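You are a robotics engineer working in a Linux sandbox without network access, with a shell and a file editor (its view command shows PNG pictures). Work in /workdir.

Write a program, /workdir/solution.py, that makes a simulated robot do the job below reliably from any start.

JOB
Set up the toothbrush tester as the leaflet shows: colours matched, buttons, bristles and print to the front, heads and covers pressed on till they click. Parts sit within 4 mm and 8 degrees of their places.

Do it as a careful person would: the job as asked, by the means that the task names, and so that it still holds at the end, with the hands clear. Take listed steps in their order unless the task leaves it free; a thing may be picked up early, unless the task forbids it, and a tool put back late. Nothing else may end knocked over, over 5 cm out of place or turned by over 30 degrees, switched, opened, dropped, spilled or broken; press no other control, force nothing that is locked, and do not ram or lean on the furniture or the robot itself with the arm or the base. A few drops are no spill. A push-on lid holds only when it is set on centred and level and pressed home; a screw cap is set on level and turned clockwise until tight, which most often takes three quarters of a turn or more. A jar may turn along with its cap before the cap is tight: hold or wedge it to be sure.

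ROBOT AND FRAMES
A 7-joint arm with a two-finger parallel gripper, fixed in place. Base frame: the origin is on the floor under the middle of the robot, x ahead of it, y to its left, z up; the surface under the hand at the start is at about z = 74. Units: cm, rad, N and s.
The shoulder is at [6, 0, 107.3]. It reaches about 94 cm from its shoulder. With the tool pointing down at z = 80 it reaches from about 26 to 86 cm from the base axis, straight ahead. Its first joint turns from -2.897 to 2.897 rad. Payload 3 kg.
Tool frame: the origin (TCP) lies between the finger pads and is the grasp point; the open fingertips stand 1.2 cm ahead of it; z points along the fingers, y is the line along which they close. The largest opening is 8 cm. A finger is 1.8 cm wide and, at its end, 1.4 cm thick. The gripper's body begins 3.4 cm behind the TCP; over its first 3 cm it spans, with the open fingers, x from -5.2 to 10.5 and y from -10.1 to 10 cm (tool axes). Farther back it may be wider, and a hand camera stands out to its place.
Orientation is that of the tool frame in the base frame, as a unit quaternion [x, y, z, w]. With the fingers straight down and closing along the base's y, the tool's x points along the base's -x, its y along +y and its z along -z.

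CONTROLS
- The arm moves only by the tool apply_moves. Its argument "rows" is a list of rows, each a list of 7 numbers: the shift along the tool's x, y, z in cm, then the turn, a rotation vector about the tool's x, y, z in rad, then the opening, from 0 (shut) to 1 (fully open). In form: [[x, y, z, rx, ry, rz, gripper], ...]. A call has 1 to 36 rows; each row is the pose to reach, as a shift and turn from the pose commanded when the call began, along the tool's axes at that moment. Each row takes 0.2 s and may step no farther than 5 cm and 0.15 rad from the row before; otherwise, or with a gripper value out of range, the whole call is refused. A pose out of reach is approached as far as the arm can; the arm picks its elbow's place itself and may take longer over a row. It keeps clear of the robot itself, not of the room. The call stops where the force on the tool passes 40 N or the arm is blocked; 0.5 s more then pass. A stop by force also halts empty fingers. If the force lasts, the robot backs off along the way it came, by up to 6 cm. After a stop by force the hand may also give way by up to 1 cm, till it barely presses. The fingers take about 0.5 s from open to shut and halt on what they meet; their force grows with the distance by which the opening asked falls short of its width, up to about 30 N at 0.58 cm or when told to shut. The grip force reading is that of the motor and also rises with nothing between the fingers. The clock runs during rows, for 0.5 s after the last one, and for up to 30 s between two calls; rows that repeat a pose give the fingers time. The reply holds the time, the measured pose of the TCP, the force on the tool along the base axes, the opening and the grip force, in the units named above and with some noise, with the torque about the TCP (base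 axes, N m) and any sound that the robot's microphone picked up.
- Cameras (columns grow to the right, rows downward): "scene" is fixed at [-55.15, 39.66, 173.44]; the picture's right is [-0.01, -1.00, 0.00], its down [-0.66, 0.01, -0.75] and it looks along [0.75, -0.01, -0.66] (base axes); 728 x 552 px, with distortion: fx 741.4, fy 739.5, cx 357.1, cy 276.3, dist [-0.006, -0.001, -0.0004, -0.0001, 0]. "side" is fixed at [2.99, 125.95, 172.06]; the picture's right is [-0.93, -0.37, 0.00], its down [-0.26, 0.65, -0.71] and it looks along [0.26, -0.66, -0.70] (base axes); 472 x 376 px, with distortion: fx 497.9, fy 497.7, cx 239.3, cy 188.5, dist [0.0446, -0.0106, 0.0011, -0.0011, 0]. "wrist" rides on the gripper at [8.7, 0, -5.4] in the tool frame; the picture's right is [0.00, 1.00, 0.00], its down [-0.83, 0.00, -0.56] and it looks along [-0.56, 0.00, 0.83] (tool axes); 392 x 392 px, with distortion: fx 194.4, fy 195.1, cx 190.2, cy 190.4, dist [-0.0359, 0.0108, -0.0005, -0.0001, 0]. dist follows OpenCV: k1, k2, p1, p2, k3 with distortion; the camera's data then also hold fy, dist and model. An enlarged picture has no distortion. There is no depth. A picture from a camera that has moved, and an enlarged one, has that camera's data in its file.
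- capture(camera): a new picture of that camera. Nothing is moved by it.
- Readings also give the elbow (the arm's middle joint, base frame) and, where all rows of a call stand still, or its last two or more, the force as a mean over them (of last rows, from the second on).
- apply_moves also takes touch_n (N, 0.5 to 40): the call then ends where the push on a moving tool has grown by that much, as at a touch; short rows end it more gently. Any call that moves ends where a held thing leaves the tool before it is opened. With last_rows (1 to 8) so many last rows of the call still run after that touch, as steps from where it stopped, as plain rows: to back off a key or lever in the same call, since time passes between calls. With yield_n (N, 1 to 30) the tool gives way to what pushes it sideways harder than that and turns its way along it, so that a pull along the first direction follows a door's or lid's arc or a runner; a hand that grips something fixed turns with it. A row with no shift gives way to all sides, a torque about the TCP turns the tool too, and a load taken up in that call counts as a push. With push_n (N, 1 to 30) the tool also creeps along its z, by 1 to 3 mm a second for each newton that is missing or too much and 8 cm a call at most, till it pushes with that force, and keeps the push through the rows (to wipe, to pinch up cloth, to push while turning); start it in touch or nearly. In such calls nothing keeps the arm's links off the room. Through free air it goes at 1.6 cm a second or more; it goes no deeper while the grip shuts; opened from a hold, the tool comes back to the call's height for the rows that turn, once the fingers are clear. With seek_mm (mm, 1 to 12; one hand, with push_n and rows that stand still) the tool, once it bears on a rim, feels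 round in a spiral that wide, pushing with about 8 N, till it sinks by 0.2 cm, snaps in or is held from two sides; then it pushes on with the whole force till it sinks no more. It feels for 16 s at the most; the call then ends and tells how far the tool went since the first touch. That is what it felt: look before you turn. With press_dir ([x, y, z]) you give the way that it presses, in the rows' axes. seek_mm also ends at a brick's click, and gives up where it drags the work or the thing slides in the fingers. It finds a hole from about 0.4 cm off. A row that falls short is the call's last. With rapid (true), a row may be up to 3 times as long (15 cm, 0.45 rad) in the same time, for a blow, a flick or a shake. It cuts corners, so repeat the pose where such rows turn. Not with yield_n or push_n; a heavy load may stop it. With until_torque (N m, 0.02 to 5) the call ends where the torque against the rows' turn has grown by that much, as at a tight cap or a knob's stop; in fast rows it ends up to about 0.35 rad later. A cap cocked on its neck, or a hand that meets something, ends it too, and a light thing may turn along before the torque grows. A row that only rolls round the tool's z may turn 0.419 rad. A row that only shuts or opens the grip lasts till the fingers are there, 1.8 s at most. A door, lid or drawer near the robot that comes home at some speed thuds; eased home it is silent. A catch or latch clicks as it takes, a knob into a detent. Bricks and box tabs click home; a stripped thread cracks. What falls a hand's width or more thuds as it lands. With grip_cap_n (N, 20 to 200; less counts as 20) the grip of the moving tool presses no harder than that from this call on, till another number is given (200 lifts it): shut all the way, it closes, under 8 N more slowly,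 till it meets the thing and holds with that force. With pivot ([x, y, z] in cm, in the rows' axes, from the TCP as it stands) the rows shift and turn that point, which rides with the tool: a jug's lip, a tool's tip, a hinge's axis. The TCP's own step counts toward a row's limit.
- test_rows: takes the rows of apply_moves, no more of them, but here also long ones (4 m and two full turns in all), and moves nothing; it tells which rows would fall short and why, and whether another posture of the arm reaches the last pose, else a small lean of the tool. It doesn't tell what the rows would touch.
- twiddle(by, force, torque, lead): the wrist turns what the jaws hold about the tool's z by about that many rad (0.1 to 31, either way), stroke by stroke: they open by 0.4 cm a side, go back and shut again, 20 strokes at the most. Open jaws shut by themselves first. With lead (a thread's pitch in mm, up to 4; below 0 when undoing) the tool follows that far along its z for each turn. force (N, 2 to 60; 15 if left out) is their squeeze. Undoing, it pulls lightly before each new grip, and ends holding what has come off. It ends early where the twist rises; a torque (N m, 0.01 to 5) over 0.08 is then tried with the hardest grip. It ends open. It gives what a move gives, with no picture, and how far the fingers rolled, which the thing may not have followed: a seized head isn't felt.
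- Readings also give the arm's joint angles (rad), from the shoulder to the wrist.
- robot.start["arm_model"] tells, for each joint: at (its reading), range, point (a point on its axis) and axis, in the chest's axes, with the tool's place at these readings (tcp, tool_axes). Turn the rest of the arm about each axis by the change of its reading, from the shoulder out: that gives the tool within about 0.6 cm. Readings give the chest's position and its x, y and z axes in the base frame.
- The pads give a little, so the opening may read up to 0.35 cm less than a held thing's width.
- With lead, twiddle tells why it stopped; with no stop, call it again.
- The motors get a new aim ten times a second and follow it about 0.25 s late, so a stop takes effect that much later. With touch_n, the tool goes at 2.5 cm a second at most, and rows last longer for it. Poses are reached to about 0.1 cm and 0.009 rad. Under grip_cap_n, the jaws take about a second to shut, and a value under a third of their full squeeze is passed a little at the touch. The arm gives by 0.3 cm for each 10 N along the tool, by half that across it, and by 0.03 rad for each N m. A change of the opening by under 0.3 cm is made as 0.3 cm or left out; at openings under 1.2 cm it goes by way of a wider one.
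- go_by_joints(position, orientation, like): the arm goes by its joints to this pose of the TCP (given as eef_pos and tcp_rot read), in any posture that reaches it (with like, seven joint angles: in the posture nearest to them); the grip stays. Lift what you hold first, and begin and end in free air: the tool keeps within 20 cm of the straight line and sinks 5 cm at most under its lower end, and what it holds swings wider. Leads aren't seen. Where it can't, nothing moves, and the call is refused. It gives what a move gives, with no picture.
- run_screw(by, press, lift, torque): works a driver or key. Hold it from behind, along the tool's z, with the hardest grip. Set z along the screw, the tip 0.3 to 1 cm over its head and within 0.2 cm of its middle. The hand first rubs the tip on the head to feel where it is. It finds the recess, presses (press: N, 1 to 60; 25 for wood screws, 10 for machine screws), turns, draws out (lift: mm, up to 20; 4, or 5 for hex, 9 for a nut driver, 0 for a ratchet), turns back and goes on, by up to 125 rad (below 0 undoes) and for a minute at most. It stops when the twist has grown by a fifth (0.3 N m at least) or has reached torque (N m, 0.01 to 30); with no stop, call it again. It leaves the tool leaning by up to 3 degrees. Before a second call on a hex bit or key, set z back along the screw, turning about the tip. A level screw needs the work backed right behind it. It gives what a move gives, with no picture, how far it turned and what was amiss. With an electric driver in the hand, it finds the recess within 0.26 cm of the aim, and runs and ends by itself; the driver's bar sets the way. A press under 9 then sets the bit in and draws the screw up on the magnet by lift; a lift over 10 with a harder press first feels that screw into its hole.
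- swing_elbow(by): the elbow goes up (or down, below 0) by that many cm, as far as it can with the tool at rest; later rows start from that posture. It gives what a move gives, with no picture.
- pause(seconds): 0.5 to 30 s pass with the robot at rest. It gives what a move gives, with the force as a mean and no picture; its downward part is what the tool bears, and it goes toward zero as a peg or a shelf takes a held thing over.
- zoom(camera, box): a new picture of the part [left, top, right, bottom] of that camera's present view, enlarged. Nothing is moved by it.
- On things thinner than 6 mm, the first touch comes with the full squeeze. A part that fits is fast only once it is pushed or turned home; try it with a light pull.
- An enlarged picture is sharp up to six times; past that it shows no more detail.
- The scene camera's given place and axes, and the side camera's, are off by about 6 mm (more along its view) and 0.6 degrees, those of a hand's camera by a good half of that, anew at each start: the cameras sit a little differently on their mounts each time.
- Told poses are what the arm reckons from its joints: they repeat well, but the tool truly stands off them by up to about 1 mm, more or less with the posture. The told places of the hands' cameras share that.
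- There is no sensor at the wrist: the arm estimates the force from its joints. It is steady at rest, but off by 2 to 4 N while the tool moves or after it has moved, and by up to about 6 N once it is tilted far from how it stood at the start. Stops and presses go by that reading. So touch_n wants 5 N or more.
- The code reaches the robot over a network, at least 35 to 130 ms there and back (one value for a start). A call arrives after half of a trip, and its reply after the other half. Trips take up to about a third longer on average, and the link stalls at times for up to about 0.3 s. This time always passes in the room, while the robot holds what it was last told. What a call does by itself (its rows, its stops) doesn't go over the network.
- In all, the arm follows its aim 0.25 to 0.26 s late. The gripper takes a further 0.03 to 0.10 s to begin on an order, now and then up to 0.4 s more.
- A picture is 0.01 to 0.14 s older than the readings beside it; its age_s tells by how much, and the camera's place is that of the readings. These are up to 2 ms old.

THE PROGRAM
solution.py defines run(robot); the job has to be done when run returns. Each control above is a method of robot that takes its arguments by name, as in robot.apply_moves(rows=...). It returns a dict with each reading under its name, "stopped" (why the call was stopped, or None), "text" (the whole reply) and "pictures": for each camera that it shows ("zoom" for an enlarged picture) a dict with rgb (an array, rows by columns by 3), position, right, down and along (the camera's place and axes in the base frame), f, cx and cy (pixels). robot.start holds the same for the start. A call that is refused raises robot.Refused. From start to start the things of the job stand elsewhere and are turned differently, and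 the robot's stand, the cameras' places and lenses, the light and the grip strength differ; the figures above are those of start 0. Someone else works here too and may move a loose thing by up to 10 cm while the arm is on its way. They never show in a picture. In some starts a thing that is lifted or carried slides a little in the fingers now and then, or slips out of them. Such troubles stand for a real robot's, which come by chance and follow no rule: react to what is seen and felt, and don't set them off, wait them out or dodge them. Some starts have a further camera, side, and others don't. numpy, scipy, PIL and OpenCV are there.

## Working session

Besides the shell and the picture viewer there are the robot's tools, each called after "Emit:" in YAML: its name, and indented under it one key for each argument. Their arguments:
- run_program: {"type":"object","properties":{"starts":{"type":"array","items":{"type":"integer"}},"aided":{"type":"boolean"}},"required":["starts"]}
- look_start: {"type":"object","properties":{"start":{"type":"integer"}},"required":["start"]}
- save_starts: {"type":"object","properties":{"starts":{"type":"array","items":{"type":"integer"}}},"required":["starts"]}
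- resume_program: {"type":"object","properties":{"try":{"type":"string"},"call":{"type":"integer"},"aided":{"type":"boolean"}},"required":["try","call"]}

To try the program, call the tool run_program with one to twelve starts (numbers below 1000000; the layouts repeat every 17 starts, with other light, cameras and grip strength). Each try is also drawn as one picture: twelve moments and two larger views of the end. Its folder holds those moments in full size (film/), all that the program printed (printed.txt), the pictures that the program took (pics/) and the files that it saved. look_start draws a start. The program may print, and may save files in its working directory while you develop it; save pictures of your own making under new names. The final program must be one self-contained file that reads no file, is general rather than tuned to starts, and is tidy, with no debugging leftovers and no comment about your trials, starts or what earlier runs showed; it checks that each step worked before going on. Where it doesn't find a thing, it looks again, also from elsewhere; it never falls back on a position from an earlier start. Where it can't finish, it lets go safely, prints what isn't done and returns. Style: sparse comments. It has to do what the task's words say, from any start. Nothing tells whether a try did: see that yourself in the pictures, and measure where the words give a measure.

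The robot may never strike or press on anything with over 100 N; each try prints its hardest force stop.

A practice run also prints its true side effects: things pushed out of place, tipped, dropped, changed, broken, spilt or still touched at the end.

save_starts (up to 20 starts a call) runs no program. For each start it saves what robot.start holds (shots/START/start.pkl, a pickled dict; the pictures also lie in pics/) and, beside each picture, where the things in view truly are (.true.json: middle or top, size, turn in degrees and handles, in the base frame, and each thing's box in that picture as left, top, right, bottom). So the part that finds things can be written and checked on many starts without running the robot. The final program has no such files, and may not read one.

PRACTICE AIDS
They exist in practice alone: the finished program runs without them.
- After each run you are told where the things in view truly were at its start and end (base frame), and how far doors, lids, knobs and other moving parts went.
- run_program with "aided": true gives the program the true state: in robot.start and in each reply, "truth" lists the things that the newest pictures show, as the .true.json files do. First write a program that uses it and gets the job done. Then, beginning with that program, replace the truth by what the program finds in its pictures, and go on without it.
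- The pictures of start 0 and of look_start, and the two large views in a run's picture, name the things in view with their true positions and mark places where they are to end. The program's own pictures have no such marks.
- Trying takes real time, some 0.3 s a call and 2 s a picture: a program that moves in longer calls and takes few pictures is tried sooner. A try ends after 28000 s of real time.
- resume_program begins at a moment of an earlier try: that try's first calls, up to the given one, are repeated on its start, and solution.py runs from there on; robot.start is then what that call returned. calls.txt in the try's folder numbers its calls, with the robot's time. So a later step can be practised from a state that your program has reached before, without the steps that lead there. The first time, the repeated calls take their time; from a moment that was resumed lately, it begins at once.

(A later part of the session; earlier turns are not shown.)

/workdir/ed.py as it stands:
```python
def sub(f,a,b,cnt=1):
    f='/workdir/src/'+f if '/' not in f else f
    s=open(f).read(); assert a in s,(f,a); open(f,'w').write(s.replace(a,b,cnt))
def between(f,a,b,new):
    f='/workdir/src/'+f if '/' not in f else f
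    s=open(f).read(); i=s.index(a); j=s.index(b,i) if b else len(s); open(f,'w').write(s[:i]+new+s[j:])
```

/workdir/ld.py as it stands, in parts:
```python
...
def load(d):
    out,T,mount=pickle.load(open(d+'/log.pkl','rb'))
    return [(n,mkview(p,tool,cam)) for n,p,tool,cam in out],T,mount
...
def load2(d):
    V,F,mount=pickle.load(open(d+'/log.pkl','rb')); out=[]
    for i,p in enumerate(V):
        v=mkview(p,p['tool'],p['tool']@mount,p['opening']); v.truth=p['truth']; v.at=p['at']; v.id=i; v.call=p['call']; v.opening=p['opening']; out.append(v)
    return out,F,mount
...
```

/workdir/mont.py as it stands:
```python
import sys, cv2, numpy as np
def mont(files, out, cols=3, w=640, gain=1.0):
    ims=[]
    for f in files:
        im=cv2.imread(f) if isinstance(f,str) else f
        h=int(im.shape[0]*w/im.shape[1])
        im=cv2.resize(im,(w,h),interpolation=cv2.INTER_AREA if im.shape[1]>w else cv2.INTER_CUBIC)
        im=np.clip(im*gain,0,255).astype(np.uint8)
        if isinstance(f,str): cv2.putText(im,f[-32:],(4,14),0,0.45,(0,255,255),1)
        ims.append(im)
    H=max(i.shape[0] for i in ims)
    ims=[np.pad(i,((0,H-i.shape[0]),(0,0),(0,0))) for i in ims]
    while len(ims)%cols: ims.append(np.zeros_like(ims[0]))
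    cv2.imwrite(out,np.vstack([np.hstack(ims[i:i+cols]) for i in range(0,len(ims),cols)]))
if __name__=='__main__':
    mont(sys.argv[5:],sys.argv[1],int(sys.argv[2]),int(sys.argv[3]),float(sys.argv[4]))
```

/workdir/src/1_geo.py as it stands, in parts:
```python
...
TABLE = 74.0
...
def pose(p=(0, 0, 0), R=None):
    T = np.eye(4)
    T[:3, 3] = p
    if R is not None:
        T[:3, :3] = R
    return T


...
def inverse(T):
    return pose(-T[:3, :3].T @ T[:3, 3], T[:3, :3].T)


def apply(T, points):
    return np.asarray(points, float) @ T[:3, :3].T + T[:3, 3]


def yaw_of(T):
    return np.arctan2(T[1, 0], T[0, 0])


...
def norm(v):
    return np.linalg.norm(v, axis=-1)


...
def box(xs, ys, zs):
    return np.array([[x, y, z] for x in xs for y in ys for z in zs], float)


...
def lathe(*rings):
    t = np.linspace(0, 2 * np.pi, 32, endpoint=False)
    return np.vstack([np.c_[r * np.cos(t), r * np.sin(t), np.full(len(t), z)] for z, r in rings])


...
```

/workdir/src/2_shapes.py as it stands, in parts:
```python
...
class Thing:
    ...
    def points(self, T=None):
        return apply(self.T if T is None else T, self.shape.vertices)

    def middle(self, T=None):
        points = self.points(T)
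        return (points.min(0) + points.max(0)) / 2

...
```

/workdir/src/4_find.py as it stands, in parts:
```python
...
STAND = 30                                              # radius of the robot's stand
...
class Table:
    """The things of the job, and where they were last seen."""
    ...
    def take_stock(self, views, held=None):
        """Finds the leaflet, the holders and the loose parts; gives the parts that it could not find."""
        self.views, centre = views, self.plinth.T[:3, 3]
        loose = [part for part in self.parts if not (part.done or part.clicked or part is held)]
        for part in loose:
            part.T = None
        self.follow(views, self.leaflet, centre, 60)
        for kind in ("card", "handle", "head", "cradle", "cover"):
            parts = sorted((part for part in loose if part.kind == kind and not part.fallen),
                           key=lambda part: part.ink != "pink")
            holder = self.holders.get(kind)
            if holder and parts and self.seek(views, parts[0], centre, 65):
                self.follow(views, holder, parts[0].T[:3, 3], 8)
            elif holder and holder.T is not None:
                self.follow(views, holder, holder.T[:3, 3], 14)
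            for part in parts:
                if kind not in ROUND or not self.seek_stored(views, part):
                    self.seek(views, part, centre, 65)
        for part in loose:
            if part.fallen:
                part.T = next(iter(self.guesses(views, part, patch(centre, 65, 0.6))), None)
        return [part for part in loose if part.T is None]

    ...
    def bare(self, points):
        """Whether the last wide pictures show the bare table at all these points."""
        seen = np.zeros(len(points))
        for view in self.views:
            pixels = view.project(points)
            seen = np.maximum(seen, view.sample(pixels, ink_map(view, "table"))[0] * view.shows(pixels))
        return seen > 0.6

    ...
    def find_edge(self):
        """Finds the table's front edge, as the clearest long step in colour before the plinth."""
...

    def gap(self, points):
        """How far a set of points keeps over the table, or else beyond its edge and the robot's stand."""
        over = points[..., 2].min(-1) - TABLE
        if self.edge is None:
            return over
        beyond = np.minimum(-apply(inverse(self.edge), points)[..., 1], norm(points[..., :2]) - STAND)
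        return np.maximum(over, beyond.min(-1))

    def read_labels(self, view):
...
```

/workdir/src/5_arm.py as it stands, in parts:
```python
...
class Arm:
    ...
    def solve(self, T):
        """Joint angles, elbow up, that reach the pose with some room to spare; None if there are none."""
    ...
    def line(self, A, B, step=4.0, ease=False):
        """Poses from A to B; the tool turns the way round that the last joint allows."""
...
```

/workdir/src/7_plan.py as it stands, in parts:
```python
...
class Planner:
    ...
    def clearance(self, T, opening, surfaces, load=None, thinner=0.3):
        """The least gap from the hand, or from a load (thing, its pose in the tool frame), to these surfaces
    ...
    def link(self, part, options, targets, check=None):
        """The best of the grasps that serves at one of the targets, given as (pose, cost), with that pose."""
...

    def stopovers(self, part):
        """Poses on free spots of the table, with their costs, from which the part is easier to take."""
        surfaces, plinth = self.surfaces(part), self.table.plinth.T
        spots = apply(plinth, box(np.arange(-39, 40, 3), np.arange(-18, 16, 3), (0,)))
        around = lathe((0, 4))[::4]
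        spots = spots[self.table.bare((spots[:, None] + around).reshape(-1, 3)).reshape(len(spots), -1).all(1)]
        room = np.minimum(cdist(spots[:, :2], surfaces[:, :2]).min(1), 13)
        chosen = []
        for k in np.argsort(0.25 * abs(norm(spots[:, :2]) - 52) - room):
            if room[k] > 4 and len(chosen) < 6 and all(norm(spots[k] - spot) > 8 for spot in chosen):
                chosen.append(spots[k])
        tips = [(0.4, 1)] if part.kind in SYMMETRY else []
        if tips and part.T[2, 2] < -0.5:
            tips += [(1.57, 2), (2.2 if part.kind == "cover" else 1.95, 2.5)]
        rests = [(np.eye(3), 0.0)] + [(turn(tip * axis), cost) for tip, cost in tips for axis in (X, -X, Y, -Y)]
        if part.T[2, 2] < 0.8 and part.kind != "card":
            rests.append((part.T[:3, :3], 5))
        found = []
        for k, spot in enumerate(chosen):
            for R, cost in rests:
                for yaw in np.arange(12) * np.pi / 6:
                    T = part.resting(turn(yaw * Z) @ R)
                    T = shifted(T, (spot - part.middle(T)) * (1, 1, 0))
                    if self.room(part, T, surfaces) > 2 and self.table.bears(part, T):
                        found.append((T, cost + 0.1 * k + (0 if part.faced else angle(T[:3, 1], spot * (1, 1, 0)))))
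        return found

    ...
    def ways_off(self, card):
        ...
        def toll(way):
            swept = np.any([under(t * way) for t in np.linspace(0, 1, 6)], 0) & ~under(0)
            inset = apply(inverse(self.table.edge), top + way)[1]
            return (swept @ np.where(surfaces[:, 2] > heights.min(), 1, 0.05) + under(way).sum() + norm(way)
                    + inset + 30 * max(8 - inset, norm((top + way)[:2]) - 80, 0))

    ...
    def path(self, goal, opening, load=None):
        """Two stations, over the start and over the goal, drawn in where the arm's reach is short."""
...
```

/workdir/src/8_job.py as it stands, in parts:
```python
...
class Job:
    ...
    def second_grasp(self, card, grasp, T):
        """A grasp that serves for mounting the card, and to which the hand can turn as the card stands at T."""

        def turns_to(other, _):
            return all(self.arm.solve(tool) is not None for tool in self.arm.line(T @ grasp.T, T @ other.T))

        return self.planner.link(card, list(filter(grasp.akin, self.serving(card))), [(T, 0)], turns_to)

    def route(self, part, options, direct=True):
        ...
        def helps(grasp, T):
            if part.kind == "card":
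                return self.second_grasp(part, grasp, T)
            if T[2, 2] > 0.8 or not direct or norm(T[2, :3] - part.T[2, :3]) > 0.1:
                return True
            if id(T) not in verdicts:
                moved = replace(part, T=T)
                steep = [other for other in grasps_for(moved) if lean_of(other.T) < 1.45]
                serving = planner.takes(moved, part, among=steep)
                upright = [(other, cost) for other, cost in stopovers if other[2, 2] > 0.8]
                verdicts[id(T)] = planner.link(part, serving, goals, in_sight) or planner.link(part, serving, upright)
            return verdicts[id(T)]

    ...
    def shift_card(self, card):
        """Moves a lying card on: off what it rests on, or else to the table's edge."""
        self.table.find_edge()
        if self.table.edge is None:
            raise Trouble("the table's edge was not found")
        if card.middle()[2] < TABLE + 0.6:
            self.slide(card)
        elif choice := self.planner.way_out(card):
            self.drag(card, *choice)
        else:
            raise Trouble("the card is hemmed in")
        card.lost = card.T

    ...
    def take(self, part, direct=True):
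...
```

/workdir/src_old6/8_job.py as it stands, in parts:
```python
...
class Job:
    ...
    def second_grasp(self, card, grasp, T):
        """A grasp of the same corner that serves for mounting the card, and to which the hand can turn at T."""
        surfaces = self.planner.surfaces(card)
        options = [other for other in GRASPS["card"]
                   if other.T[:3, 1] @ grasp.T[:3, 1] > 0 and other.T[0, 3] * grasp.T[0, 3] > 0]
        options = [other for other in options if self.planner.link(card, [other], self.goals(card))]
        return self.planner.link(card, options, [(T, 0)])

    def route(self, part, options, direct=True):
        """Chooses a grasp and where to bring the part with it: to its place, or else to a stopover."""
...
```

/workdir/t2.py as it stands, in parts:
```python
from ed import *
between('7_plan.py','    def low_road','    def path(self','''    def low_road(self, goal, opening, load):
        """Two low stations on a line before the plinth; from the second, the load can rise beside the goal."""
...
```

View /workdir/v/seq.png

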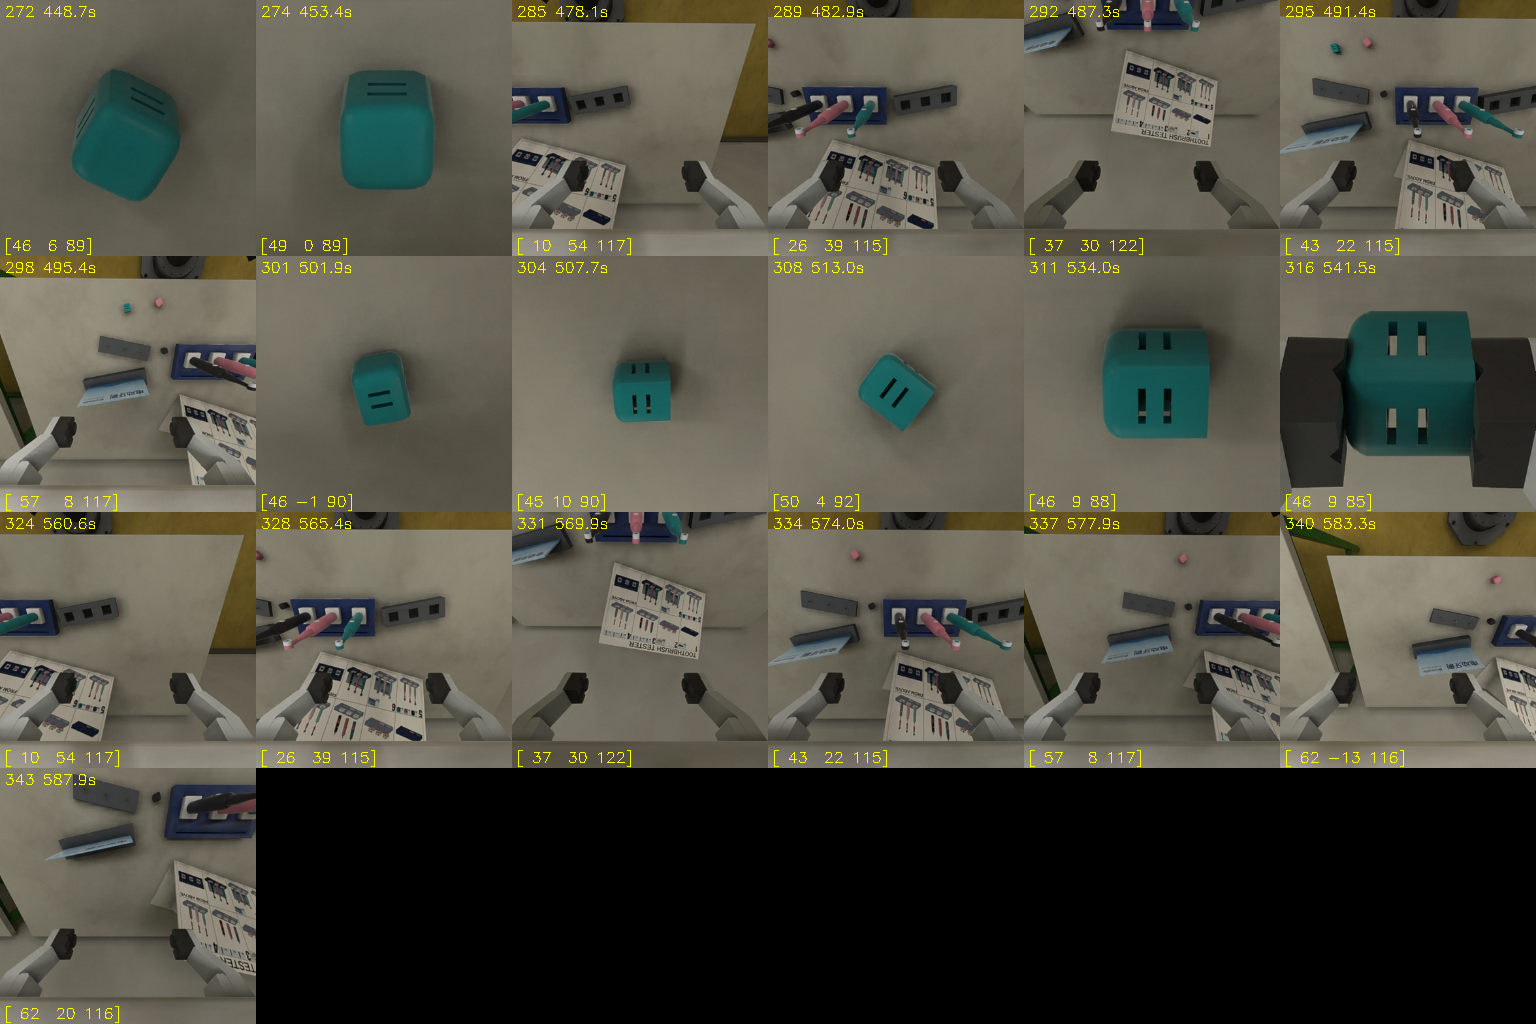

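```bash
cd /workdir; cat tpa.sh; cat tp.py; cat ld.py; cat rs.py | head -40; cat xd.py; cat xd1.py
```

```text
cd /workdir; export OMP_NUM_THREADS=1 OPENBLAS_NUM_THREADS=1; (python tp.py 0 1 2 3 4 5 6 7 8 > /tmp/a.txt 2>&1 & python tp.py 9 10 11 12 13 14 15 16 > /tmp/b.txt 2>&1; wait); cat /tmp/a.txt /tmp/b.txt | cut -c1-260
# offline planner test with perfect perception
from ld import *
import traceback,ld,sys,time,io,contextlib
L=pickle.load(open('layouts.pkl','rb'))
class Fake(Job):
    def __init__(s,n,verbose=False):
        st=pickle.load(open(f'shots/{n}/start.pkl','rb'))
        class R:
            start=st; Refused=KeyboardInterrupt
        s.arm=a=Arm(R); s.eye=Eye.__new__(Eye); s.eye.arm=a; s.eye.shoot=lambda *x,**k:None; s.eye.wide=lambda *x:None
        s.table=t=Table(); s.planner=Planner(a,t); s.plinth=t.plinth; s.held=s.grip=None; s.attempts=0; s.log=[]; s.first_bearing=a.bearing(a.at)
        pool=list(L[n])
        for th in [t.plinth,t.leaflet,*t.holders.values(),*t.parts]:
            x=[p for p in pool if p[:2]==(th.kind,th.ink)][0]; pool=[p for p in pool if p is not x]; th.T=x[2].copy()
        for k in range(3):
            c,h,e,o=t.parts[k:12:3]; c.base,c.seat=t.plinth,(POCKETS[k],-1.2,2.3); h.base,h.seat=c,(0,0,2.2); e.base,e.seat=h,(0,0,13.); o.base,o.seat=e,(0,-.3,5.1)
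        t.parts[-1].base,t.parts[-1].seat=t.plinth,(0,4.6,1.2)
        first=[(x,x.T) for x in t.known()]
        def bare(p):
            q=apply(inverse(t.plinth.T),p); ok=(q[:,1]>-23)&(abs(q[:,0])<55)&(q[:,1]<30)
            for x in t.known():
                if x is not s.held and x.kind not in SYMMETRY: ok&=~x.hides(np.r_[x.middle()[:2],300],p*(1,1,0)+73.9*Z)
            return ok
        t.bare=bare
        def follow(poses,**o):
            for T in poses[::2]+poses[-1:]:
                if a.solve(T) is None: s.log.append('UNREACH'+(':'+'<'.join(f.name for f in traceback.extract_stack()[-2:-6:-1])+str(apply(inverse(t.plinth.T),T[:3,3]).round())+str(round(lean_of(T),2)) if os.environ.get('U') else '')); break
            a.at=poses[-1].copy(); a.aim=a.at.copy(); a.opening=max(a.width,s.want); return True
        def byj(T,like): a.at=T.copy(); a.aim=T.copy(); s.log.append('JOINTS'); return True
        a.follow=follow; s.want=0; a.raise_elbow=lambda:True; a.by_joints=byj
    def approach(s,p,d):
        g=Job.approach(s,p,d); s.want=g.width; s.log.append(f'{p.ink[0]}{p.kind[:3]}'+(f'[{g.T[0,3]:.0f},{angle(g.T[:3,2],-Z):.2f}{"" if g.cost<2 else "!"}]' if p.kind=='card' else '')+('n' if g.play<1 else '')+('s' if g.skew else '')+(' t%.2f'%angle(g.T[:3,2],-Z) if angle(g.T[:3,2],-Z)>.3 and p.kind!='card' else '')+(' gap%.1f'%s.planner.elbow_room(g.tool(p.T),s.planner.surfaces(p)) if s.planner.elbow_room(g.tool(p.T),s.planner.surfaces(p))<4 else '')); return g
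    def sight(s,*a): return True
    def sight_held(s): s.check_grip(); return True
    def examine(s,p): s.views_of(p,3,3)
    def clicked(s): return True
    def survey(s): s.log.append('SURVEY'); s.withdraw(); n=len(s.overview()); s.log+=['FEWVIEWS']*(n<5)
    def prepare(s): s.arm.through([shifted(s.arm.at,max(0,TABLE+40-s.arm.at[2,3])*Z)]); n=len(s.overview()); s.log+=['FEWVIEWS']*(n<5)
    def set_down(s,p,T): s.log.append('DOWN%s'%apply(inverse(s.plinth.T),T[:3,3])[:2].round()); Job.set_down(s,p,T); p.T=T; s.last=T
    def let_go(s):
        p=s.held; s.want=0; Job.let_go(s)
        if p.kind in SYMMETRY and p.T[2,3]<TABLE+4 and p.fallen:
            R=p.T[:3,:3]; k=np.argmax(abs(R[2])); d=R[:,k]*np.sign(R[2,k]); w=np.cross(d,Z); T=p.resting(turn(w/max(norm(w),1e-9)*angle(d,Z))@R); p.T=shifted(T,(p.middle()-p.middle(T))*(1,1,0))
    def put(s): pass
    def regrip(s,c,T): Job.regrip(s,c,T); g=inverse(s.grip); s.log.append(f'RE[{g[0,3]:.0f},{angle(g[:3,2],-Z):.2f}]')
    def drag(s,p,*a): s.log.append('DRAG'+p.name); s.want=0; Job.drag(s,p,*a)
    def confirm(s,p,*a):
        p.T=s.goal(p); p.done=True
        if p.kind=='card': s.views_of(p,1,3)
if __name__=='__main__':
    for n in map(int,sys.argv[1:]) if sys.argv[1:] else range(17):
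        t0=time.time(); j=Fake(n); o=io.StringIO()
        with contextlib.redirect_stdout(o): j.work()
        print(n,f'{time.time()-t0:.0f}s',*[x for x in j.log if len(x)!=4 or x.isupper()],'|',o.getvalue().strip().replace('\n','; ')[:200],flush=True)
import glob, pickle, json
exec(''.join(open(f).read() for f in sorted(glob.glob('/workdir/src/[1-8]*.py'))))
from mont import mont
np.set_printoptions(precision=3,suppress=True,linewidth=200)
def mkview(p,tool,cam,opening=8):
    v=View(p,cam,[apply(tool,q) for q in finger_pieces(opening)+[box((-3, 2.0), (-10, 10), (-5, -3.4))]]); v.tool=tool; return v
def load(d):
    out,T,mount=pickle.load(open(d+'/log.pkl','rb'))
    return [(n,mkview(p,tool,cam)) for n,p,tool,cam in out],T,mount
def bgr(v,gain=1.4): return np.clip(v.rgb[:,:,::-1]*gain,0,255).astype(np.uint8).copy()
def truth(s):
    T={}
    for f in glob.glob(f'/workdir/shots/{s%17}/pics/*.true.json'):
        for t in json.load(open(f))['things']: T[(t['name'],tuple(t['centre']))]=t
    return list(T.values())

import os
KIND={'brush cradle':('cradle','white'),'back card':('card','sky'),'tester plinth':('plinth','blue'),'leaflet':('leaflet','white')}
def tthings(tr):
    out=[]
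    for t in tr:
        n=t['name']; w=n.split()
        kind,ink=KIND.get(n) or ((n,'grey') if 'holder' in n else (w[-1],w[0]))
        T=standing(*t['centre'][:2],t['foot_top_z'][0],np.radians(t['yaw']))
        if kind=='head': T=T@pose((0,0.09,0))
        if kind=='leaflet': T=T@pose((0,-9.65,0))
        if not any(o.kind==kind and o.ink==ink and norm(o.T[:3,3]-T[:3,3])<0.5 for o in out): out.append(Thing(kind,ink,T))
    return out
def runtruth(d):
    s=int(d.split('start')[-1]); tr=truth(s)
    if os.path.exists(d+'/truth.pkl'): tr=pickle.load(open(d+'/truth.pkl','rb'))+tr
    return tthings(tr)
RUNS=['runs/009_start8']+[f'runs/010_start{s}' for s in (1,3,6,9,11,12,13,14)]
def overlay(im,v,th,T=None,col=(0,255,255),k=1):
    T=th.T if T is None else T
    for p,n,ink in outline(v,th,T,step=3):
        for q in v.project(apply(T,p)): cv2.circle(im,(int((q[0]+.5)*k),int((q[1]+.5)*k)),0,col,-1)

def load2(d):
    V,F,mount=pickle.load(open(d+'/log.pkl','rb')); out=[]
    for i,p in enumerate(V):
        v=mkview(p,p['tool'],p['tool']@mount,p['opening']); v.truth=p['truth']; v.at=p['at']; v.id=i; v.call=p['call']; v.opening=p['opening']; out.append(v)
    return out,F,mount
def others_of(f): return [Thing(k,i,T) for k,i,T in f['others']]
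def show(v,th,T,others=(),k=1,crop=False,gain=1.3,reach=2.5):
    im=bgr(v,gain); sc=in_front(v,th,T,others); p,n,found,clear=matches(v,th,T,reach,sc); px=v.project(apply(T,p)); o=np.zeros(2)
    if crop:
        q=v.project(th.points(T)); c=(q.min(0)+q.max(0))/2; h=int(np.ptp(q,axis=0).max()/2+8); o=(c-h).astype(int)
        im=cv2.warpAffine(im,np.float32([[1,0,-o[0]],[0,1,-o[1]]]),(2*h,2*h)); k=392/(2*h)
    im=cv2.resize(im,None,fx=k,fy=k,interpolation=cv2.INTER_CUBIC); s=v.scale(th.middle(T))
    for q,f,nn,c in zip(px,found,n,clear):
        ok=c>.3 and abs((f-q)@nn)<1+.012*s
        cv2.circle(im,tuple(((q-o+.5)*k).astype(int)),1,(0,255,255) if ok else (0,0,255),-1)
    cv2.putText(im,f'v{v.id}',(3,12),0,.4,(0,255,0),1)
    return im
def lastfit(F,vid,kind=None):
    c=[f for f in F if f['views']==[vid] and kind in (None,f['kind'])]; return max(c,key=lambda f:f['share'])
def heldview(v):
    v.blind=v.draw([apply(v.tool,box((-3, 2.0), (-10, 10), (-5, -3.4)))],grow=2+int(v.f/150)); return v
def fingers(v): return Thing("fingers", "grey", v.at, shape=Shape([(p, None) for p in finger_pieces(v.opening)]))
def vtruth(V,kind,ink=None):
    for v in V:
        for k,i,t in v.truth:
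            if k==kind and ink in (None,i): return tthings([t])[0]
# rebuild an offline state from a run's logged fit:  from rs import *; j,p=state(run,viewid,kind,ink)
from tp import *
def state(run,vid,kind,ink):
    V,F,m=load2(run); n=int(run.split('start')[-1])%17; j=Fake(n); t=j.table
    f=max([f for f in F if f['views'][-1]==vid and (f['kind'],f['ink'])==(kind,ink)][-8:],key=lambda f:f['share'])
    pool=list(f['others']); p=None
    for th in [t.plinth,t.leaflet,*t.holders.values(),*t.parts]:
        x=[o for o in pool if o[:2]==(th.kind,th.ink)]
        if x: th.T=x[0][2]; pool=[o for o in pool if o is not x[0]]
        elif (th.kind,th.ink)==(kind,ink): p=th
    for q in t.parts: q.done=q is not p and q.base is not None and norm(q.T[:3,3]-j.goal(q)[:3,3])<.6
    p.T=f['T']; p.fallen=True; P=t.plinth.T
    j.arm.at=pose((55*np.cos(j.arm.bearing(P)),55*np.sin(j.arm.bearing(P)),114),down(j.arm.bearing(P)+np.pi)); j.arm.aim=j.arm.at.copy()
    return j,p
def plot(j,fn='v/a.png',k=9):
    im=np.full((50*k,90*k,3),255,np.uint8); P=inverse(j.plinth.T)
    for th in j.table.known():
        for pc in th.pieces():
            q=apply(P,pc)[:,:2]; cv2.polylines(im,[cv2.convexHull(((q*(1,-1)+(45,25))*k).astype(np.int32))],True,{'teal':(150,150,0),'pink':(150,0,255)}.get(th.ink,(0,0,0)),1)
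    cv2.imwrite(fn,im)

# forced drops (my own opening of the fingers), to test the recoveries
def meddle(S,k):
    j=S['job']; p=j.held
    if 'plan' not in S:
        rng=np.random.default_rng(int(abs(j.arm.at[:3,3]).sum()*1000+abs(j.eye.lens['f'])*1000)); S['plan']=PLAN(rng); print('PLAN',S['plan'])
    if not p or len(k)>1 or len(k['rows'])<2: return
    for item in S['plan']:
        idx,h=item
        if j.table.parts[idx] is not p: continue
        goal=j.goal(p)
        for i,r in enumerate(k['rows']):
            T=j.arm.aim@pose(r[:3],turn(r[3:6]))@j.grip; z=p.points(T)[:,2].min()-TABLE
            if (z>h if h else norm(T[:2,3]-goal[:2,3])<1.5 and T[2,3]>goal[2,3]+1.5):
                rows=k['rows'][:30]; 
                if len(k['rows'])>30: return
                rows=[list(x) for x in rows]+[list(rows[-1]) for _ in range(max(0,i+7-len(rows)))]
                for x in rows[i:i+3]: x[6]=min(1,(j.arm.opening+2)/8)
                k['rows']=rows[:36]; S['plan'].remove(item); print(f"FORCED DROP {p.name} h {h} at uv {S['uv'](T[:3,3])}"); return
def PLAN(rng): return [(i,[0,int(rng.uniform(8,27)),int(rng.uniform(15,27))][rng.integers(3)]) for i in (9,10,11)]
```

```bash
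cd /workdir; grep -h -B1 "slipped out" runs/0{2[3-9],3[01]}*/out.txt 2>/dev/null | grep -v "^--" | paste - - | sed 's/F \[.*\] op//; s/in row//; s/the held thing left the tool//' | cut -c1-130 | tail -70; ls runs | cut -c1-3 | uniq -c | tail -14 | tr '\n' ' '
```

```text
   [290] {} uv [-7.8 -1.4 30.2]  0.0  thud	the teal cover slipped out
   [400] {} uv [-19.   -2.6  35.6]  0.0  7:  thud	the teal cover slipped out
   [499] {} uv [ 0.  -1.5 30.4]  0.0  thud	the pink cover slipped out
   [595] {} uv [ 7.8 -1.4 30.5]  0.0  thud	the black cover slipped out
   [269] {} uv [-7.8 -1.5 30.3]  0.0  thud	the teal cover slipped out
   [340] {} uv [-0.1 -1.6 30.5]  0.0  thud	the pink cover slipped out
   [653] {} uv [ 7.7 -1.2 30.5]  0.0  thud, thud, thud	the black cover slipped out
   [298] {} uv [-7.8 -1.4 30.5]  0.0  thud	the teal cover slipped out
   [402] {} uv [-0.  -1.4 30.5]  0.0  thud	the pink cover slipped out
   [507] {} uv [ 17.2 -10.4   6.8]  0.0  thud	the black cover slipped out
FORCED DROP cradle h 4.4 at uv [-17.9 -18.7   4.7]	the cradle slipped out
  grasp [-0.    0.04 11.95] yaw -90 lean 0.00 opening 0.0 share 0.98 v52	the pink handle slipped out
  grasp [-0.    0.03  4.93] yaw -90 lean 0.00 opening 0.0 share 0.98 v91	the black head slipped out
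FORCED DROP cradle h 4.4 at uv [ -4.4 -15.4   6.6]	the cradle slipped out
  grasp [-0.    0.01 12.02] yaw -90 lean 0.25 opening 0.0 share 0.84 v68	the black handle slipped out
   [264] {} uv [-32.5   7.7  27.2]  0.0  4:  	the black handle slipped out
FORCED DROP pink head h 9 at uv [17.5 -4.8  9.4]	the pink head slipped out
   [52] {} uv [-25.9  12.9  15.4]  0.0  4:  	the cradle slipped out
   [134] {} uv [ 7.8 -1.2 15.5]  0.0  thud	the cradle slipped out
FORCED DROP black handle h 8 at uv [-34.4  -5.7   8.6]	the black handle slipped out
   [369] {} uv [-7.8 -1.2 28.3]  0.0  thud	the teal head slipped out
FORCED DROP cradle h 0 at uv [-7.8 -1.2  8.3]	the cradle slipped out
  grasp [-0.    0.02 12.  ] yaw -90 lean 0.01 opening 0.0 share 0.94 v43	the teal handle slipped out
   [260] {} uv [-7.9 -1.1 28.4]  0.0  thud	the teal head slipped out
FORCED DROP cradle h 0 at uv [-7.3 -1.7  8.3]	the cradle slipped out
  grasp [-0.    0.05 11.97] yaw -90 lean 0.00 opening 0.0 share 0.96 v53	the pink handle slipped out
FORCED DROP black head h 9 at uv [27.1 -4.1  9.4]	the black head slipped out
FORCED DROP cradle h 0 at uv [ 7.8 -1.2  8.3]	the cradle slipped out
   [231] {} uv [-7.9 -1.1 30.4]  0.0  thud	the teal handle slipped out
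   [415] {} uv [ 0.  -1.1 28.3]  0.0  thud	the pink head slipped out
FORCED DROP cradle h 4.4 at uv [-32.9 -13.1   6.6]	the cradle slipped out
  grasp [ 0.   -0.01 12.  ] yaw -90 lean 0.00 opening 0.0 share 0.96 v43	the teal handle slipped out
   [312] {} uv [ 7.9 -1.1 28.4]  0.0  thud	the black head slipped out
FORCED DROP cradle h 3.5 at uv [ -1.2 -18.    4.2]	the cradle slipped out
  grasp [-0.    0.02  2.18] yaw -90 lean 0.00 opening 0.0 share 1.00 v30	the cradle slipped out
  grasp [-0.    0.02 11.97] yaw -90 lean 0.00 opening 0.0 share 0.92 v53	the teal handle slipped out
   [267] {} uv [-29.7  -4.6  40.5]  0.0  12:  thud	the teal handle slipped out
   [377] {} uv [-7.8 -1.1 28.3]  0.0  thud	the teal head slipped out
   [329] {} uv [  7.9 -10.4  28.6]  0.0  10:  thud	the black cover slipped out
   [54] {} uv [-11.8   2.5  15.5]  0.0  11:  thud	the cradle slipped out
   [348] {} uv [ 22.6 -10.4   6.8]  0.0  17:  	the pink cover slipped out
   [392] {'touch_n': 7} uv [ 39.2 -18.4   3.3]  0.0  6: TOUCH 	the pink cover slipped out
   [432] {} uv [ 39.4 -18.2   8.2]  0.0  36:  	the pink cover slipped out
   [605] {} uv [ 47.7 -20.4  27.6]  0.0  4:  	the card slipped out
   [333] {} uv [17.2 -8.7 22.9]  0.0  29:  thud	the black cover slipped out
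  grasp [ 9.05  0.   12.97] yaw 0 lean 0.00 opening 0.0 share 1.00 v118	the card slipped out
FORCED DROP card h 7 at uv [26.8  7.2  8.3]	the card slipped out
   [412] {} uv [-30.4 -11.3  19. ]  0.0  thud	the card slipped out
   [74] {} uv [-19.1   8.4  15.5]  0.0  7:  thud	the cradle slipped out
FORCED DROP card h 7 at uv [30.3  2.   7.5]	the card slipped out
  grasp [-8.95  0.   13.  ] yaw 0 lean 0.01 opening 0.0 share 1.00 v114	the card slipped out
   [374] {} uv [10.1  4.5 40.5]  0.0  thud	the card slipped out
   [333] {} uv [  7.8 -10.4  28.6]  0.0  9:  thud	the black cover slipped out
FORCED DROP card h 7 at uv [22.3 12.8  8.4]	the card slipped out
   [463] {'touch_n': 9} uv [-15.4 -15.7  17.4]  0.0  4:  	the card slipped out
  grasp [-0.    0.01  2.54] yaw -90 lean 0.25 opening 0.0 share 1.00 v19	the cradle slipped out
  grasp [ 8.93  0.   13.  ] yaw 0 lean 0.01 opening 0.0 share 1.00 v113	the card slipped out
FORCED DROP card h 10 at uv [-23.9   9.1  10.5]	the card slipped out
  grasp [ 9.01  0.   13.01] yaw 0 lean 0.00 opening 0.0 share 0.99 v104	the card slipped out
FORCED DROP card h 7 at uv [26.9  7.3  8.2]	the card slipped out
   [380] {} uv [-30.4 -11.3  19. ]  0.0  thud	the card slipped out
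   [267] {} uv [ 24.3 -14.7   6.2]  0.0  6:  	the teal cover slipped out
FORCED DROP card h 7 at uv [31.5  4.2  7. ]	the card slipped out
   [371] {} uv [10.3  4.5 40.5]  0.0  thud	the card slipped out
  grasp [0.   0.01 2.18] yaw 90 lean 0.00 opening 0.0 share 1.00 v12	the cradle slipped out
   [242] {} uv [13.4 -2.2 28.4]  0.0  9:  thud	the pink head slipped out
   [705] {} uv [-21.2 -20.3  39.7]  0.0  8:  thud	the card slipped out
   [50] {} uv [-5.9 -9.  10.8]  0.0  8:  	the cradle slipped out
  grasp [ 8.96  0.   12.94] yaw 0 lean 0.00 opening 0.0 share 0.98 v123	the card slipped out
   [366] {} uv [  7.8 -10.5   6.4]  0.0  7:  	the black cover slipped out
      1 020       6 021      12 022       8 023       8 024      12 025       1 026       8 027       1 028       5 029       9 030       8 031      10 032       7 033 
```

```bash
cd /workdir; cat > /tmp/edge.py <<'EOF'
import sys; sys.path.insert(0,'/workdir')
from ld import *
L=pickle.load(open('layouts.pkl','rb'))
for d in sorted(glob.glob('runs/030*')+glob.glob('runs/031*')):
    n=int(d.split('start')[-1])%17
    V,F,m=load2(d); t=Table(); t.plinth.T=[p for p in L[n] if p[0]=='plinth'][0][2]
    t.views=[v for v in V[:8] if v.f<200][-5:]
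    import time; t0=time.time(); t.find_edge(); dt=time.time()-t0
    e=inverse(t.plinth.T)@t.edge
    us=np.arange(-90,91,1.); b=t.bare(apply(t.plinth.T,box(us,(-12,),(0,))))
    vs=np.arange(0,60,1.); c=t.bare(apply(t.plinth.T,box((-38,),vs,(0,))))
    P=inverse(t.plinth.T)
    print(n,len(t.views),'edge v %.1f yaw %.1f'%(e[1,3],np.degrees(yaw_of(e))),'u',us[b].min(),us[b].max(),'back',vs[c].max(),'base',apply(P,[0,0,0])[:2].round(),'covers',[apply(P,p[2][:3,3])[:2].round().astype(int).tolist() for p in L[n] if p[0]=='cover'],'%.1fs'%dt)
EOF
python /tmp/edge.py
```

```text
12 5 edge v -23.4 yaw 0.0 u -69.0 68.0 back 59.0 base [ -5. -56.] covers [[29, -15], [20, -17], [16, -4]] 1.2s
13 5 edge v -23.6 yaw 0.0 u -69.0 68.0 back 59.0 base [-10. -67.] covers [[20, -20], [34, -19], [13, -10]] 1.2s
14 5 edge v -23.6 yaw -0.0 u -69.0 68.0 back 59.0 base [-10. -52.] covers [[27, -15], [38, -5], [9, -18]] 1.2s
15 5 edge v -23.6 yaw 0.0 u -69.0 68.0 back 59.0 base [ -0. -66.] covers [[24, -16], [37, -4], [20, -19]] 1.1s
16 5 edge v -23.4 yaw 0.0 u -69.0 67.0 back 59.0 base [ -5. -67.] covers [[16, -11], [30, -14], [8, -18]] 1.2s
0 5 edge v -23.6 yaw 0.0 u -69.0 69.0 back 59.0 base [ -0. -57.] covers [[28, -14], [38, -6], [15, -19]] 1.3s
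1 5 edge v -23.6 yaw 0.0 u -69.0 69.0 back 59.0 base [  5. -62.] covers [[25, -14], [27, -19], [18, -17]] 1.3s
2 5 edge v -23.6 yaw 0.0 u -69.0 67.0 back 59.0 base [ -5. -52.] covers [[26, -17], [25, -2], [17, -20]] 1.3s
3 5 edge v -23.6 yaw 0.0 u -69.0 67.0 back 59.0 base [  5. -52.] covers [[26, -15], [34, -17], [21, -11]] 1.3s
4 5 edge v -23.6 yaw 0.0 u -69.0 69.0 back 59.0 base [  5. -56.] covers [[14, -20], [29, -12], [19, -19]] 1.2s
5 5 edge v -23.6 yaw 0.0 u -69.0 68.0 back 59.0 base [ -0. -66.] covers [[14, -10], [31, -14], [17, -14]] 1.3s
6 5 edge v -23.6 yaw 0.0 u -69.0 68.0 back 59.0 base [  5. -61.] covers [[16, -7], [28, -14], [14, -20]] 1.3s
7 5 edge v -23.4 yaw 0.0 u -69.0 68.0 back 59.0 base [  5. -61.] covers [[21, -18], [39, -1], [18, -10]] 1.3s
8 5 edge v -23.6 yaw 0.0 u -69.0 68.0 back 59.0 base [  5. -62.] covers [[20, -19], [29, -20], [19, -13]] 1.3s
9 5 edge v -23.6 yaw -0.0 u -69.0 69.0 back 59.0 base [ -0. -51.] covers [[13, -13], [23, -7], [7, -18]] 1.3s
10 5 edge v -23.6 yaw 0.0 u -52.0 68.0 back 57.0 base [ 10. -62.] covers [[18, -9], [33, -12], [17, -14]] 1.2s
11 5 edge v -23.6 yaw 0.0 u -69.0 69.0 back 59.0 base [ -0. -57.] covers [[27, -11], [34, -13], [17, -2]] 1.2s
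```

```bash
cd /workdir; cp -r src src_old9; cat > /tmp/e.py <<'EOF'
import sys,glob; sys.path.insert(0,'/workdir')
from ed import *
between('7_plan.py','    def stopovers(self, part):','        tips = [(0.4, 1)]','''    def free_spots(self, part, surfaces):
        """A few handy and a few roomy spots on the table, with their costs. Handy ones are near the part and
        well away from the table's edge."""
        spots = apply(self.table.plinth.T, box(np.arange(-39, 40, 3), np.arange(-18, 16, 3), (0,)))
        around = lathe((0, 4))[::4]
        spots = spots[self.table.bare((spots[:, None] + around).reshape(-1, 3)).reshape(len(spots), -1).all(1)]
        room = np.minimum(cdist(spots[:, :2], surfaces[:, :2]).min(1), 13)
        cramp = 0.25 * abs(norm(spots[:, :2]) - 52) + 13 - room
        costs = (0.06 * cramp + 0.02 * norm((spots - part.middle())[:, :2])
                 + 0.2 * np.maximum(12 - self.table.inset(spots), 0))
        chosen = []
        for ranking, count, apart in ((cramp, 5, 8), (costs, 11, 4)):
            for k in np.argsort(ranking):
                if room[k] > 4 and len(chosen) < count and all(norm(spots[k] - spots[i]) > apart for i in chosen):
                    chosen.append(k)
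        return [(spots[k], costs[k]) for k in chosen]

    def stopovers(self, part):
        """Poses on free spots of the table, with their costs, from which the part is easier to take."""
        surfaces = self.surfaces(part)
''')
sub('7_plan.py','''        for k, spot in enumerate(chosen):
            for R, cost in rests:''','''        for spot, toll in self.free_spots(part, surfaces):
            for R, cost in rests:''')
sub('7_plan.py','cost + 0.1 * k + (0 if part.faced','cost + toll + (0 if part.faced')
sub('7_plan.py','inset = apply(inverse(self.table.edge), top + way)[1]','inset = self.table.inset(top + way)')
sub('4_find.py','''    def gap(self, points):
        """How far a set of points keeps over the table, or else beyond its edge and the robot's stand."""
        over = points[..., 2].min(-1) - TABLE
        if self.edge is None:
            return over
        beyond = np.minimum(-apply(inverse(self.edge), points)[..., 1], norm(points[..., :2]) - STAND)
        return np.maximum(over, beyond.min(-1))
''','''    def inset(self, points):
        """How far points lie inside the table's front edge."""
        return np.inf if self.edge is None else apply(inverse(self.edge), points)[..., 1]

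    def gap(self, points):
        """How far a set of points keeps over the table, or else beyond its edge and the robot's stand."""
        beyond = np.minimum(-self.inset(points), norm(points[..., :2]) - STAND)
        return np.maximum(points[..., 2].min(-1) - TABLE, beyond.min(-1))
''')
sub('4_find.py','''        self.views, centre = views, self.plinth.T[:3, 3]
''','''        self.views, centre = views, self.plinth.T[:3, 3]
        if self.edge is None:
            self.find_edge()
''')
sub('8_job.py','''        self.table.find_edge()
''','')
sub('8_job.py','''            if T[2, 2] > 0.8 or not direct or norm(T[2, :3] - part.T[2, :3]) > 0.1:
                return True
''','''            if not direct or T[2, 2] < 0.8 and norm(T[2, :3] - part.T[2, :3]) > 0.1:
                return True
''')
sub('/workdir/tp.py','        t.bare=bare\n','        t.bare=bare; t.edge=t.plinth.T@pose(-23.5*Y)\n')
sub('/workdir/tp.py','ok=(q[:,1]>-23)&(abs(q[:,0])<55)','ok=(q[:,1]>-23)&(abs(q[:,0])<68)')
EOF
python /tmp/e.py; grep -n "def route" -A32 src/8_job.py; cat tc.py | head -40; cat tm.py | head -30
```

```text
214:    def route(self, part, options, direct=True):
215-        """Chooses a grasp and where to bring the part with it: to its place, or else to a stopover."""
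216-        planner, goals, verdicts = self.planner, self.goals(part), {}
217-
218-        def in_sight(grasp, _):
219-            return part.kind != "cover" or lean_of(grasp.T) < 0.6
220-
221-        def helps(grasp, T):
222-            if part.kind == "card":
223-                return self.second_grasp(part, grasp, T)
224-            if not direct or T[2, 2] < 0.8 and norm(T[2, :3] - part.T[2, :3]) > 0.1:
225-                return True
226-            if id(T) not in verdicts:
227-                moved = replace(part, T=T)
228-                steep = [other for other in grasps_for(moved) if lean_of(other.T) < 1.45]
229-                serving = planner.takes(moved, part, among=steep)
230-                upright = [(other, cost) for other, cost in stopovers if other[2, 2] > 0.8]
231-                verdicts[id(T)] = planner.link(part, serving, goals, in_sight) or planner.link(part, serving, upright)
232-            return verdicts[id(T)]
233-
234-        choice = direct and part.faced and planner.link(part, options, goals, in_sight)
235-        if choice:
236-            return choice
237-        stopovers = planner.stopovers(part)
238-        return planner.link(part, options, stopovers, helps)
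239-
240-    def approach(self, part, direct):
241-        """Brings the open hand over the part and gives the grasp."""
242-        examined = part.fallen or part.kind == "card"
243-        if examined:
244-            self.examine(part)
245-        for _ in range(5):
246-            choice = self.route(part, self.planner.takes(part), direct)
from ld import *
import sys; WIDE=len(sys.argv)>1
class E(Eye):
    def __init__(s): s.mount=CAMERA.copy()
def sets():
    for d in sorted(glob.glob('runs/01[45]_*')+glob.glob('runs/0[2-9]*_*')):
        if not os.path.exists(d+'/log.pkl'): continue
        V,F,m=load2(d)
        c=[f['views'][0] for f in F if f['kind']=='cradle' and len(f['views'])==1]
        if not c: continue
        n=min(c); first=[f for f in F if f['kind']=='plinth' and f['views'][-1]<n-6][-1]
        yield d,V[n-6:n]+(V[n-11:n-6] if WIDE else []),first['T'],vtruth(V,'plinth').T
    for d in RUNS:
        out,T,m=load(d); vs=[v for n,v in out if n=='cal' or (WIDE and n=='survey')]
        if len(vs)>=4: yield d,vs,shifted(T,(.5,-.5,0)),[t for t in runtruth(d) if t.kind=='plinth' ][0].T if any(t.kind=='plinth' for t in runtruth(d)) else T
if __name__=='__main__':
  for d,vs,T0,Tt in sets():
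    for T in (T0,):
        pl=Thing('plinth','blue',T); e=E(); r=e.calibrate(vs,pl)
        print(d[5:],len(vs),'res %.2f'%r,'err',pl.T[:3,3]-Tt[:3,3],np.degrees(yaw_of(pl.T)-yaw_of(Tt)).round(2),e.mount[:3,3]-CAMERA[:3,3],np.degrees(rotvec(inverse(CAMERA)@e.mount)))
# recoverability map: python tm.py kind seed count
from tp import *
kind=sys.argv[1]; rng=np.random.default_rng(int(sys.argv[2])); out=[]
only=[int(x) for x in sys.argv[4:]]
for it in range(int(sys.argv[3])):
    n=int(rng.integers(17)); j=Fake(n); t=j.table; k={'cradle':0,'handle':3,'head':6,'cover':9}[kind]+int(rng.integers(3))
    for p in t.parts[:k]: p.T=j.goal(p); p.done=True
    p=t.parts[k]; S=j.planner.surfaces(p); P=t.plinth.T
    while True:
        c=np.array(p.seat if kind=='cradle' else t.parts[k%3].seat)*(1,0,0)+(0,-9 if kind=='cover' and rng.random()<.6 else -2,0)+np.r_[rng.normal(0,6 if kind!='handle' else 9,2),0]
        tip={'cover':[1.57*X]*4+[0*X,np.pi*X],'cradle':[0*X,0*X,1.57*X,1.57*Y,2.7*X],'handle':[1.57*X],'head':[1.57*X]}[kind]; tip=tip[rng.integers(len(tip))]
        R=turn(rng.uniform(0,7)*Z)@turn(tip)@turn((rng.uniform(0,7) if kind in ROUND else 0)*Z); T=p.resting(R); T=shifted(T,(apply(P,c)-p.middle(T))*(1,1,0))
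        on=(abs(c[:2])<(12.2,5.7)).all()
        if on:
            if rng.random()<.6: continue
            T=shifted(T,3.02*Z)
        q=apply(inverse(P),p.points(T))
        if c[1]>-21 and j.planner.room(p,T,S[S[:,2]>TABLE+(3.05 if on else 0)])>0.02 and (on or min(box_gap(apply(inverse(o.T),apply(T,p.shape.skin)),o.shape.solids[0][0].min(0),o.shape.solids[0][0].max(0)) for o in t.known(p,t.leaflet))>0): break
    if only and it not in only: continue
    p.T=T; p.fallen=True; j.arm.at=pose((55*np.cos(j.arm.bearing(P)),55*np.sin(j.arm.bearing(P)),114),down(j.arm.bearing(P)+np.pi)); j.arm.aim=j.arm.at.copy()
    t0=time.time(); o=io.StringIO()
    with contextlib.redirect_stdout(o):
        while not p.done and p.tries<4:
            if not j.attempt(j.advance,p): j.attempt(j.survey)
    print(it,'OK ' if p.done else 'BAD',n,c[:2].round(1),'ON' if on else '',tip.round(1),f'{np.degrees(np.arctan2(*(inverse(P)@T)[1::-1,2])):.0f}',f'{time.time()-t0:.0f}s',*j.log[:8],'|',o.getvalue().strip().replace('\n','; ')[:70],flush=True)
```

```bash
cd /workdir; cat > /tmp/e.py <<'EOF'
import sys,glob; sys.path.insert(0,'/workdir')
from ed import *
sub('8_job.py','''                upright = [(other, cost) for other, cost in stopovers if other[2, 2] > 0.8]
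''','''                upright = [(other, cost) for other, cost in stopovers if other[2, 2] > 0.8 > T[2, 2]]
''')
EOF
python /tmp/e.py; sh tpa.sh 2>&1 | cut -c1-170
```

```text
0 22s scar[9,0.00] DOWN[30.  3.] RE[9,0.97] | the tester is set up
1 26s scar[9,0.00] DOWN[27.  3.] RE[9,0.97] | the tester is set up
2 26s wcra gap2.6 scar[9,0.00] DOWN[33.  3.] RE[9,0.97] | the tester is set up
3 29s wcra gap2.6 scar[9,0.00] DOWN[18. 15.] RE[9,0.97] | the tester is set up
4 18s scar[9,0.97] gap2.6 | the tester is set up
5 31s scar[9,0.00] gap3.9 DOWN[30.  0.] RE[9,0.97] | the tester is set up
6 33s tcov gap4.0 scar[9,0.00] DOWN[ 39. -12.] RE[9,0.97] | the tester is set up
7 35s scar[9,0.00] DOWN[39. -9.] RE[9,0.97] | the tester is set up
8 74s DOWN[-21.  -9.] DOWN[-18.  -3.] DOWN[-30. -12.] wcra t0.55 gap2.9 DOWN[-36.  15.] wcra t0.50 gap2.4 scar[9,0.97] | the tester is set up
9 31s tcov gap3.3 scar[9,0.00] DOWN[ 33. -12.] RE[9,0.97] | the tester is set up
10 19s FEWVIEWS tcov gap3.6 scar[9,0.97] | the tester is set up
11 27s bcov t0.50 gap2.9 scar[9,0.00] DOWN[ 24. -12.] RE[9,0.97] | the tester is set up
12 32s bcovn t0.50 gap2.0 scar[9,0.00] DOWN[ 21. -12.] RE[9,0.97] | the tester is set up
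13 33s scar[9,0.00!]s DOWN[ 18. -12.] RE[9,0.97] | the tester is set up
14 30s phea gap4.0 scar[9,0.00] DOWN[ 9. 15.] RE[9,0.97] | the tester is set up
15 42s wcra gap2.9 tcov gap3.9 DRAGpink cover scar[9,0.00] DOWN[ 39. -12.] RE[9,0.97] | the tester is set up
16 55s DOWN[-30. -12.] scar[-9,0.00!] DOWN[ 15. -12.] RE[-9,0.97] | the tester is set up
```

```bash
cd /workdir; cat > /tmp/e.py <<'EOF'
import sys,glob; sys.path.insert(0,'/workdir')
from ed import *
sub('7_plan.py','''        costs = (0.06 * cramp + 0.02 * norm((spots - part.middle())[:, :2])
                 + 0.2 * np.maximum(12 - self.table.inset(spots), 0))
''','''        costs = ((0.04 + 0.008 * part.size) * cramp + 0.02 * norm((spots - part.middle())[:, :2])
                 + np.interp(self.table.inset(spots), (0, 12, 15, 40), (2.4, 0, 0, 1.2)))
''')
sub('8_job.py','''        def turns_to(other, _):
            return all(self.arm.solve(tool) is not None for tool in self.arm.line(T @ grasp.T, T @ other.T))

        return self.planner.link(card,''','''        surfaces = self.planner.surfaces(card)

        def turns_to(other, _):
            return all(self.arm.solve(tool) is not None and self.planner.clearance(tool, 1, surfaces) > 1
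                       for tool in self.arm.line(T @ grasp.T, T @ other.T))

        return self.planner.link(card,''')
sub('8_job.py','''as the card stands at T."""

        surfaces''','''as the card stands at T."""
        surfaces''')
EOF
python /tmp/e.py; sh tpa.sh 2>&1 | cut -c1-170
```

```text
0 27s scar[9,0.00] DOWN[ 12. -12.] RE[9,0.97] | the tester is set up
1 44s scar[9,0.00] DOWN[-24. -12.] RE[9,0.97] SURVEY FEWVIEWS | there is no way to bring the card; the tester is set up
2 26s wcra gap2.6 scar[9,0.00] DOWN[ 12. -12.] RE[9,0.97] | the tester is set up
3 38s wcra gap2.6 scar[9,0.00] DOWN[ 39. -12.] RE[9,0.97] | the tester is set up
4 19s scar[9,0.97] gap2.6 | the tester is set up
5 52s scar[9,0.00] gap3.9 DOWN[-24. -15.] RE[9,0.97] | the tester is set up
6 42s tcov gap4.0 scar[9,0.00] DOWN[-24. -12.] RE[9,0.97] SURVEY FEWVIEWS | there is no way to bring the card; the tester is set up
7 42s scar[9,0.00] DOWN[-24. -12.] RE[9,0.97] SURVEY FEWVIEWS | there is no way to bring the card; the tester is set up
8 58s DOWN[-21. -12.] DOWN[-12. -12.] DOWN[-30. -12.] wcra t0.55 gap3.2 DOWN[-39.  -9.] scar[9,0.97] | the tester is set up
9 33s tcov gap3.3 scar[9,0.00] DOWN[ 33. -12.] RE[9,0.97] | the tester is set up
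10 22s FEWVIEWS tcov gap3.6 scar[9,0.97] | the tester is set up
11 29s bcov t0.50 gap2.9 scar[9,0.00] DOWN[ 24. -12.] RE[9,0.97] | the tester is set up
12 28s bcovn t0.50 gap2.0 scar[9,0.00] DOWN[ 18. -12.] RE[9,0.97] | the tester is set up
13 36s scar[9,0.00!]s DOWN[-24. -12.] RE[9,0.97] | the tester is set up
14 31s phea gap4.0 scar[9,0.00] DOWN[-39.  -9.] RE[9,0.97] | the tester is set up
15 36s wcra gap2.9 tcov gap3.9 DRAGpink cover scar[9,0.00] DOWN[-21. -12.] RE[9,0.97] | the tester is set up
16 66s DOWN[-27. -12.] scar[-9,0.00!] DOWN[-21. -15.] RE[-9,0.97] | the tester is set up
```

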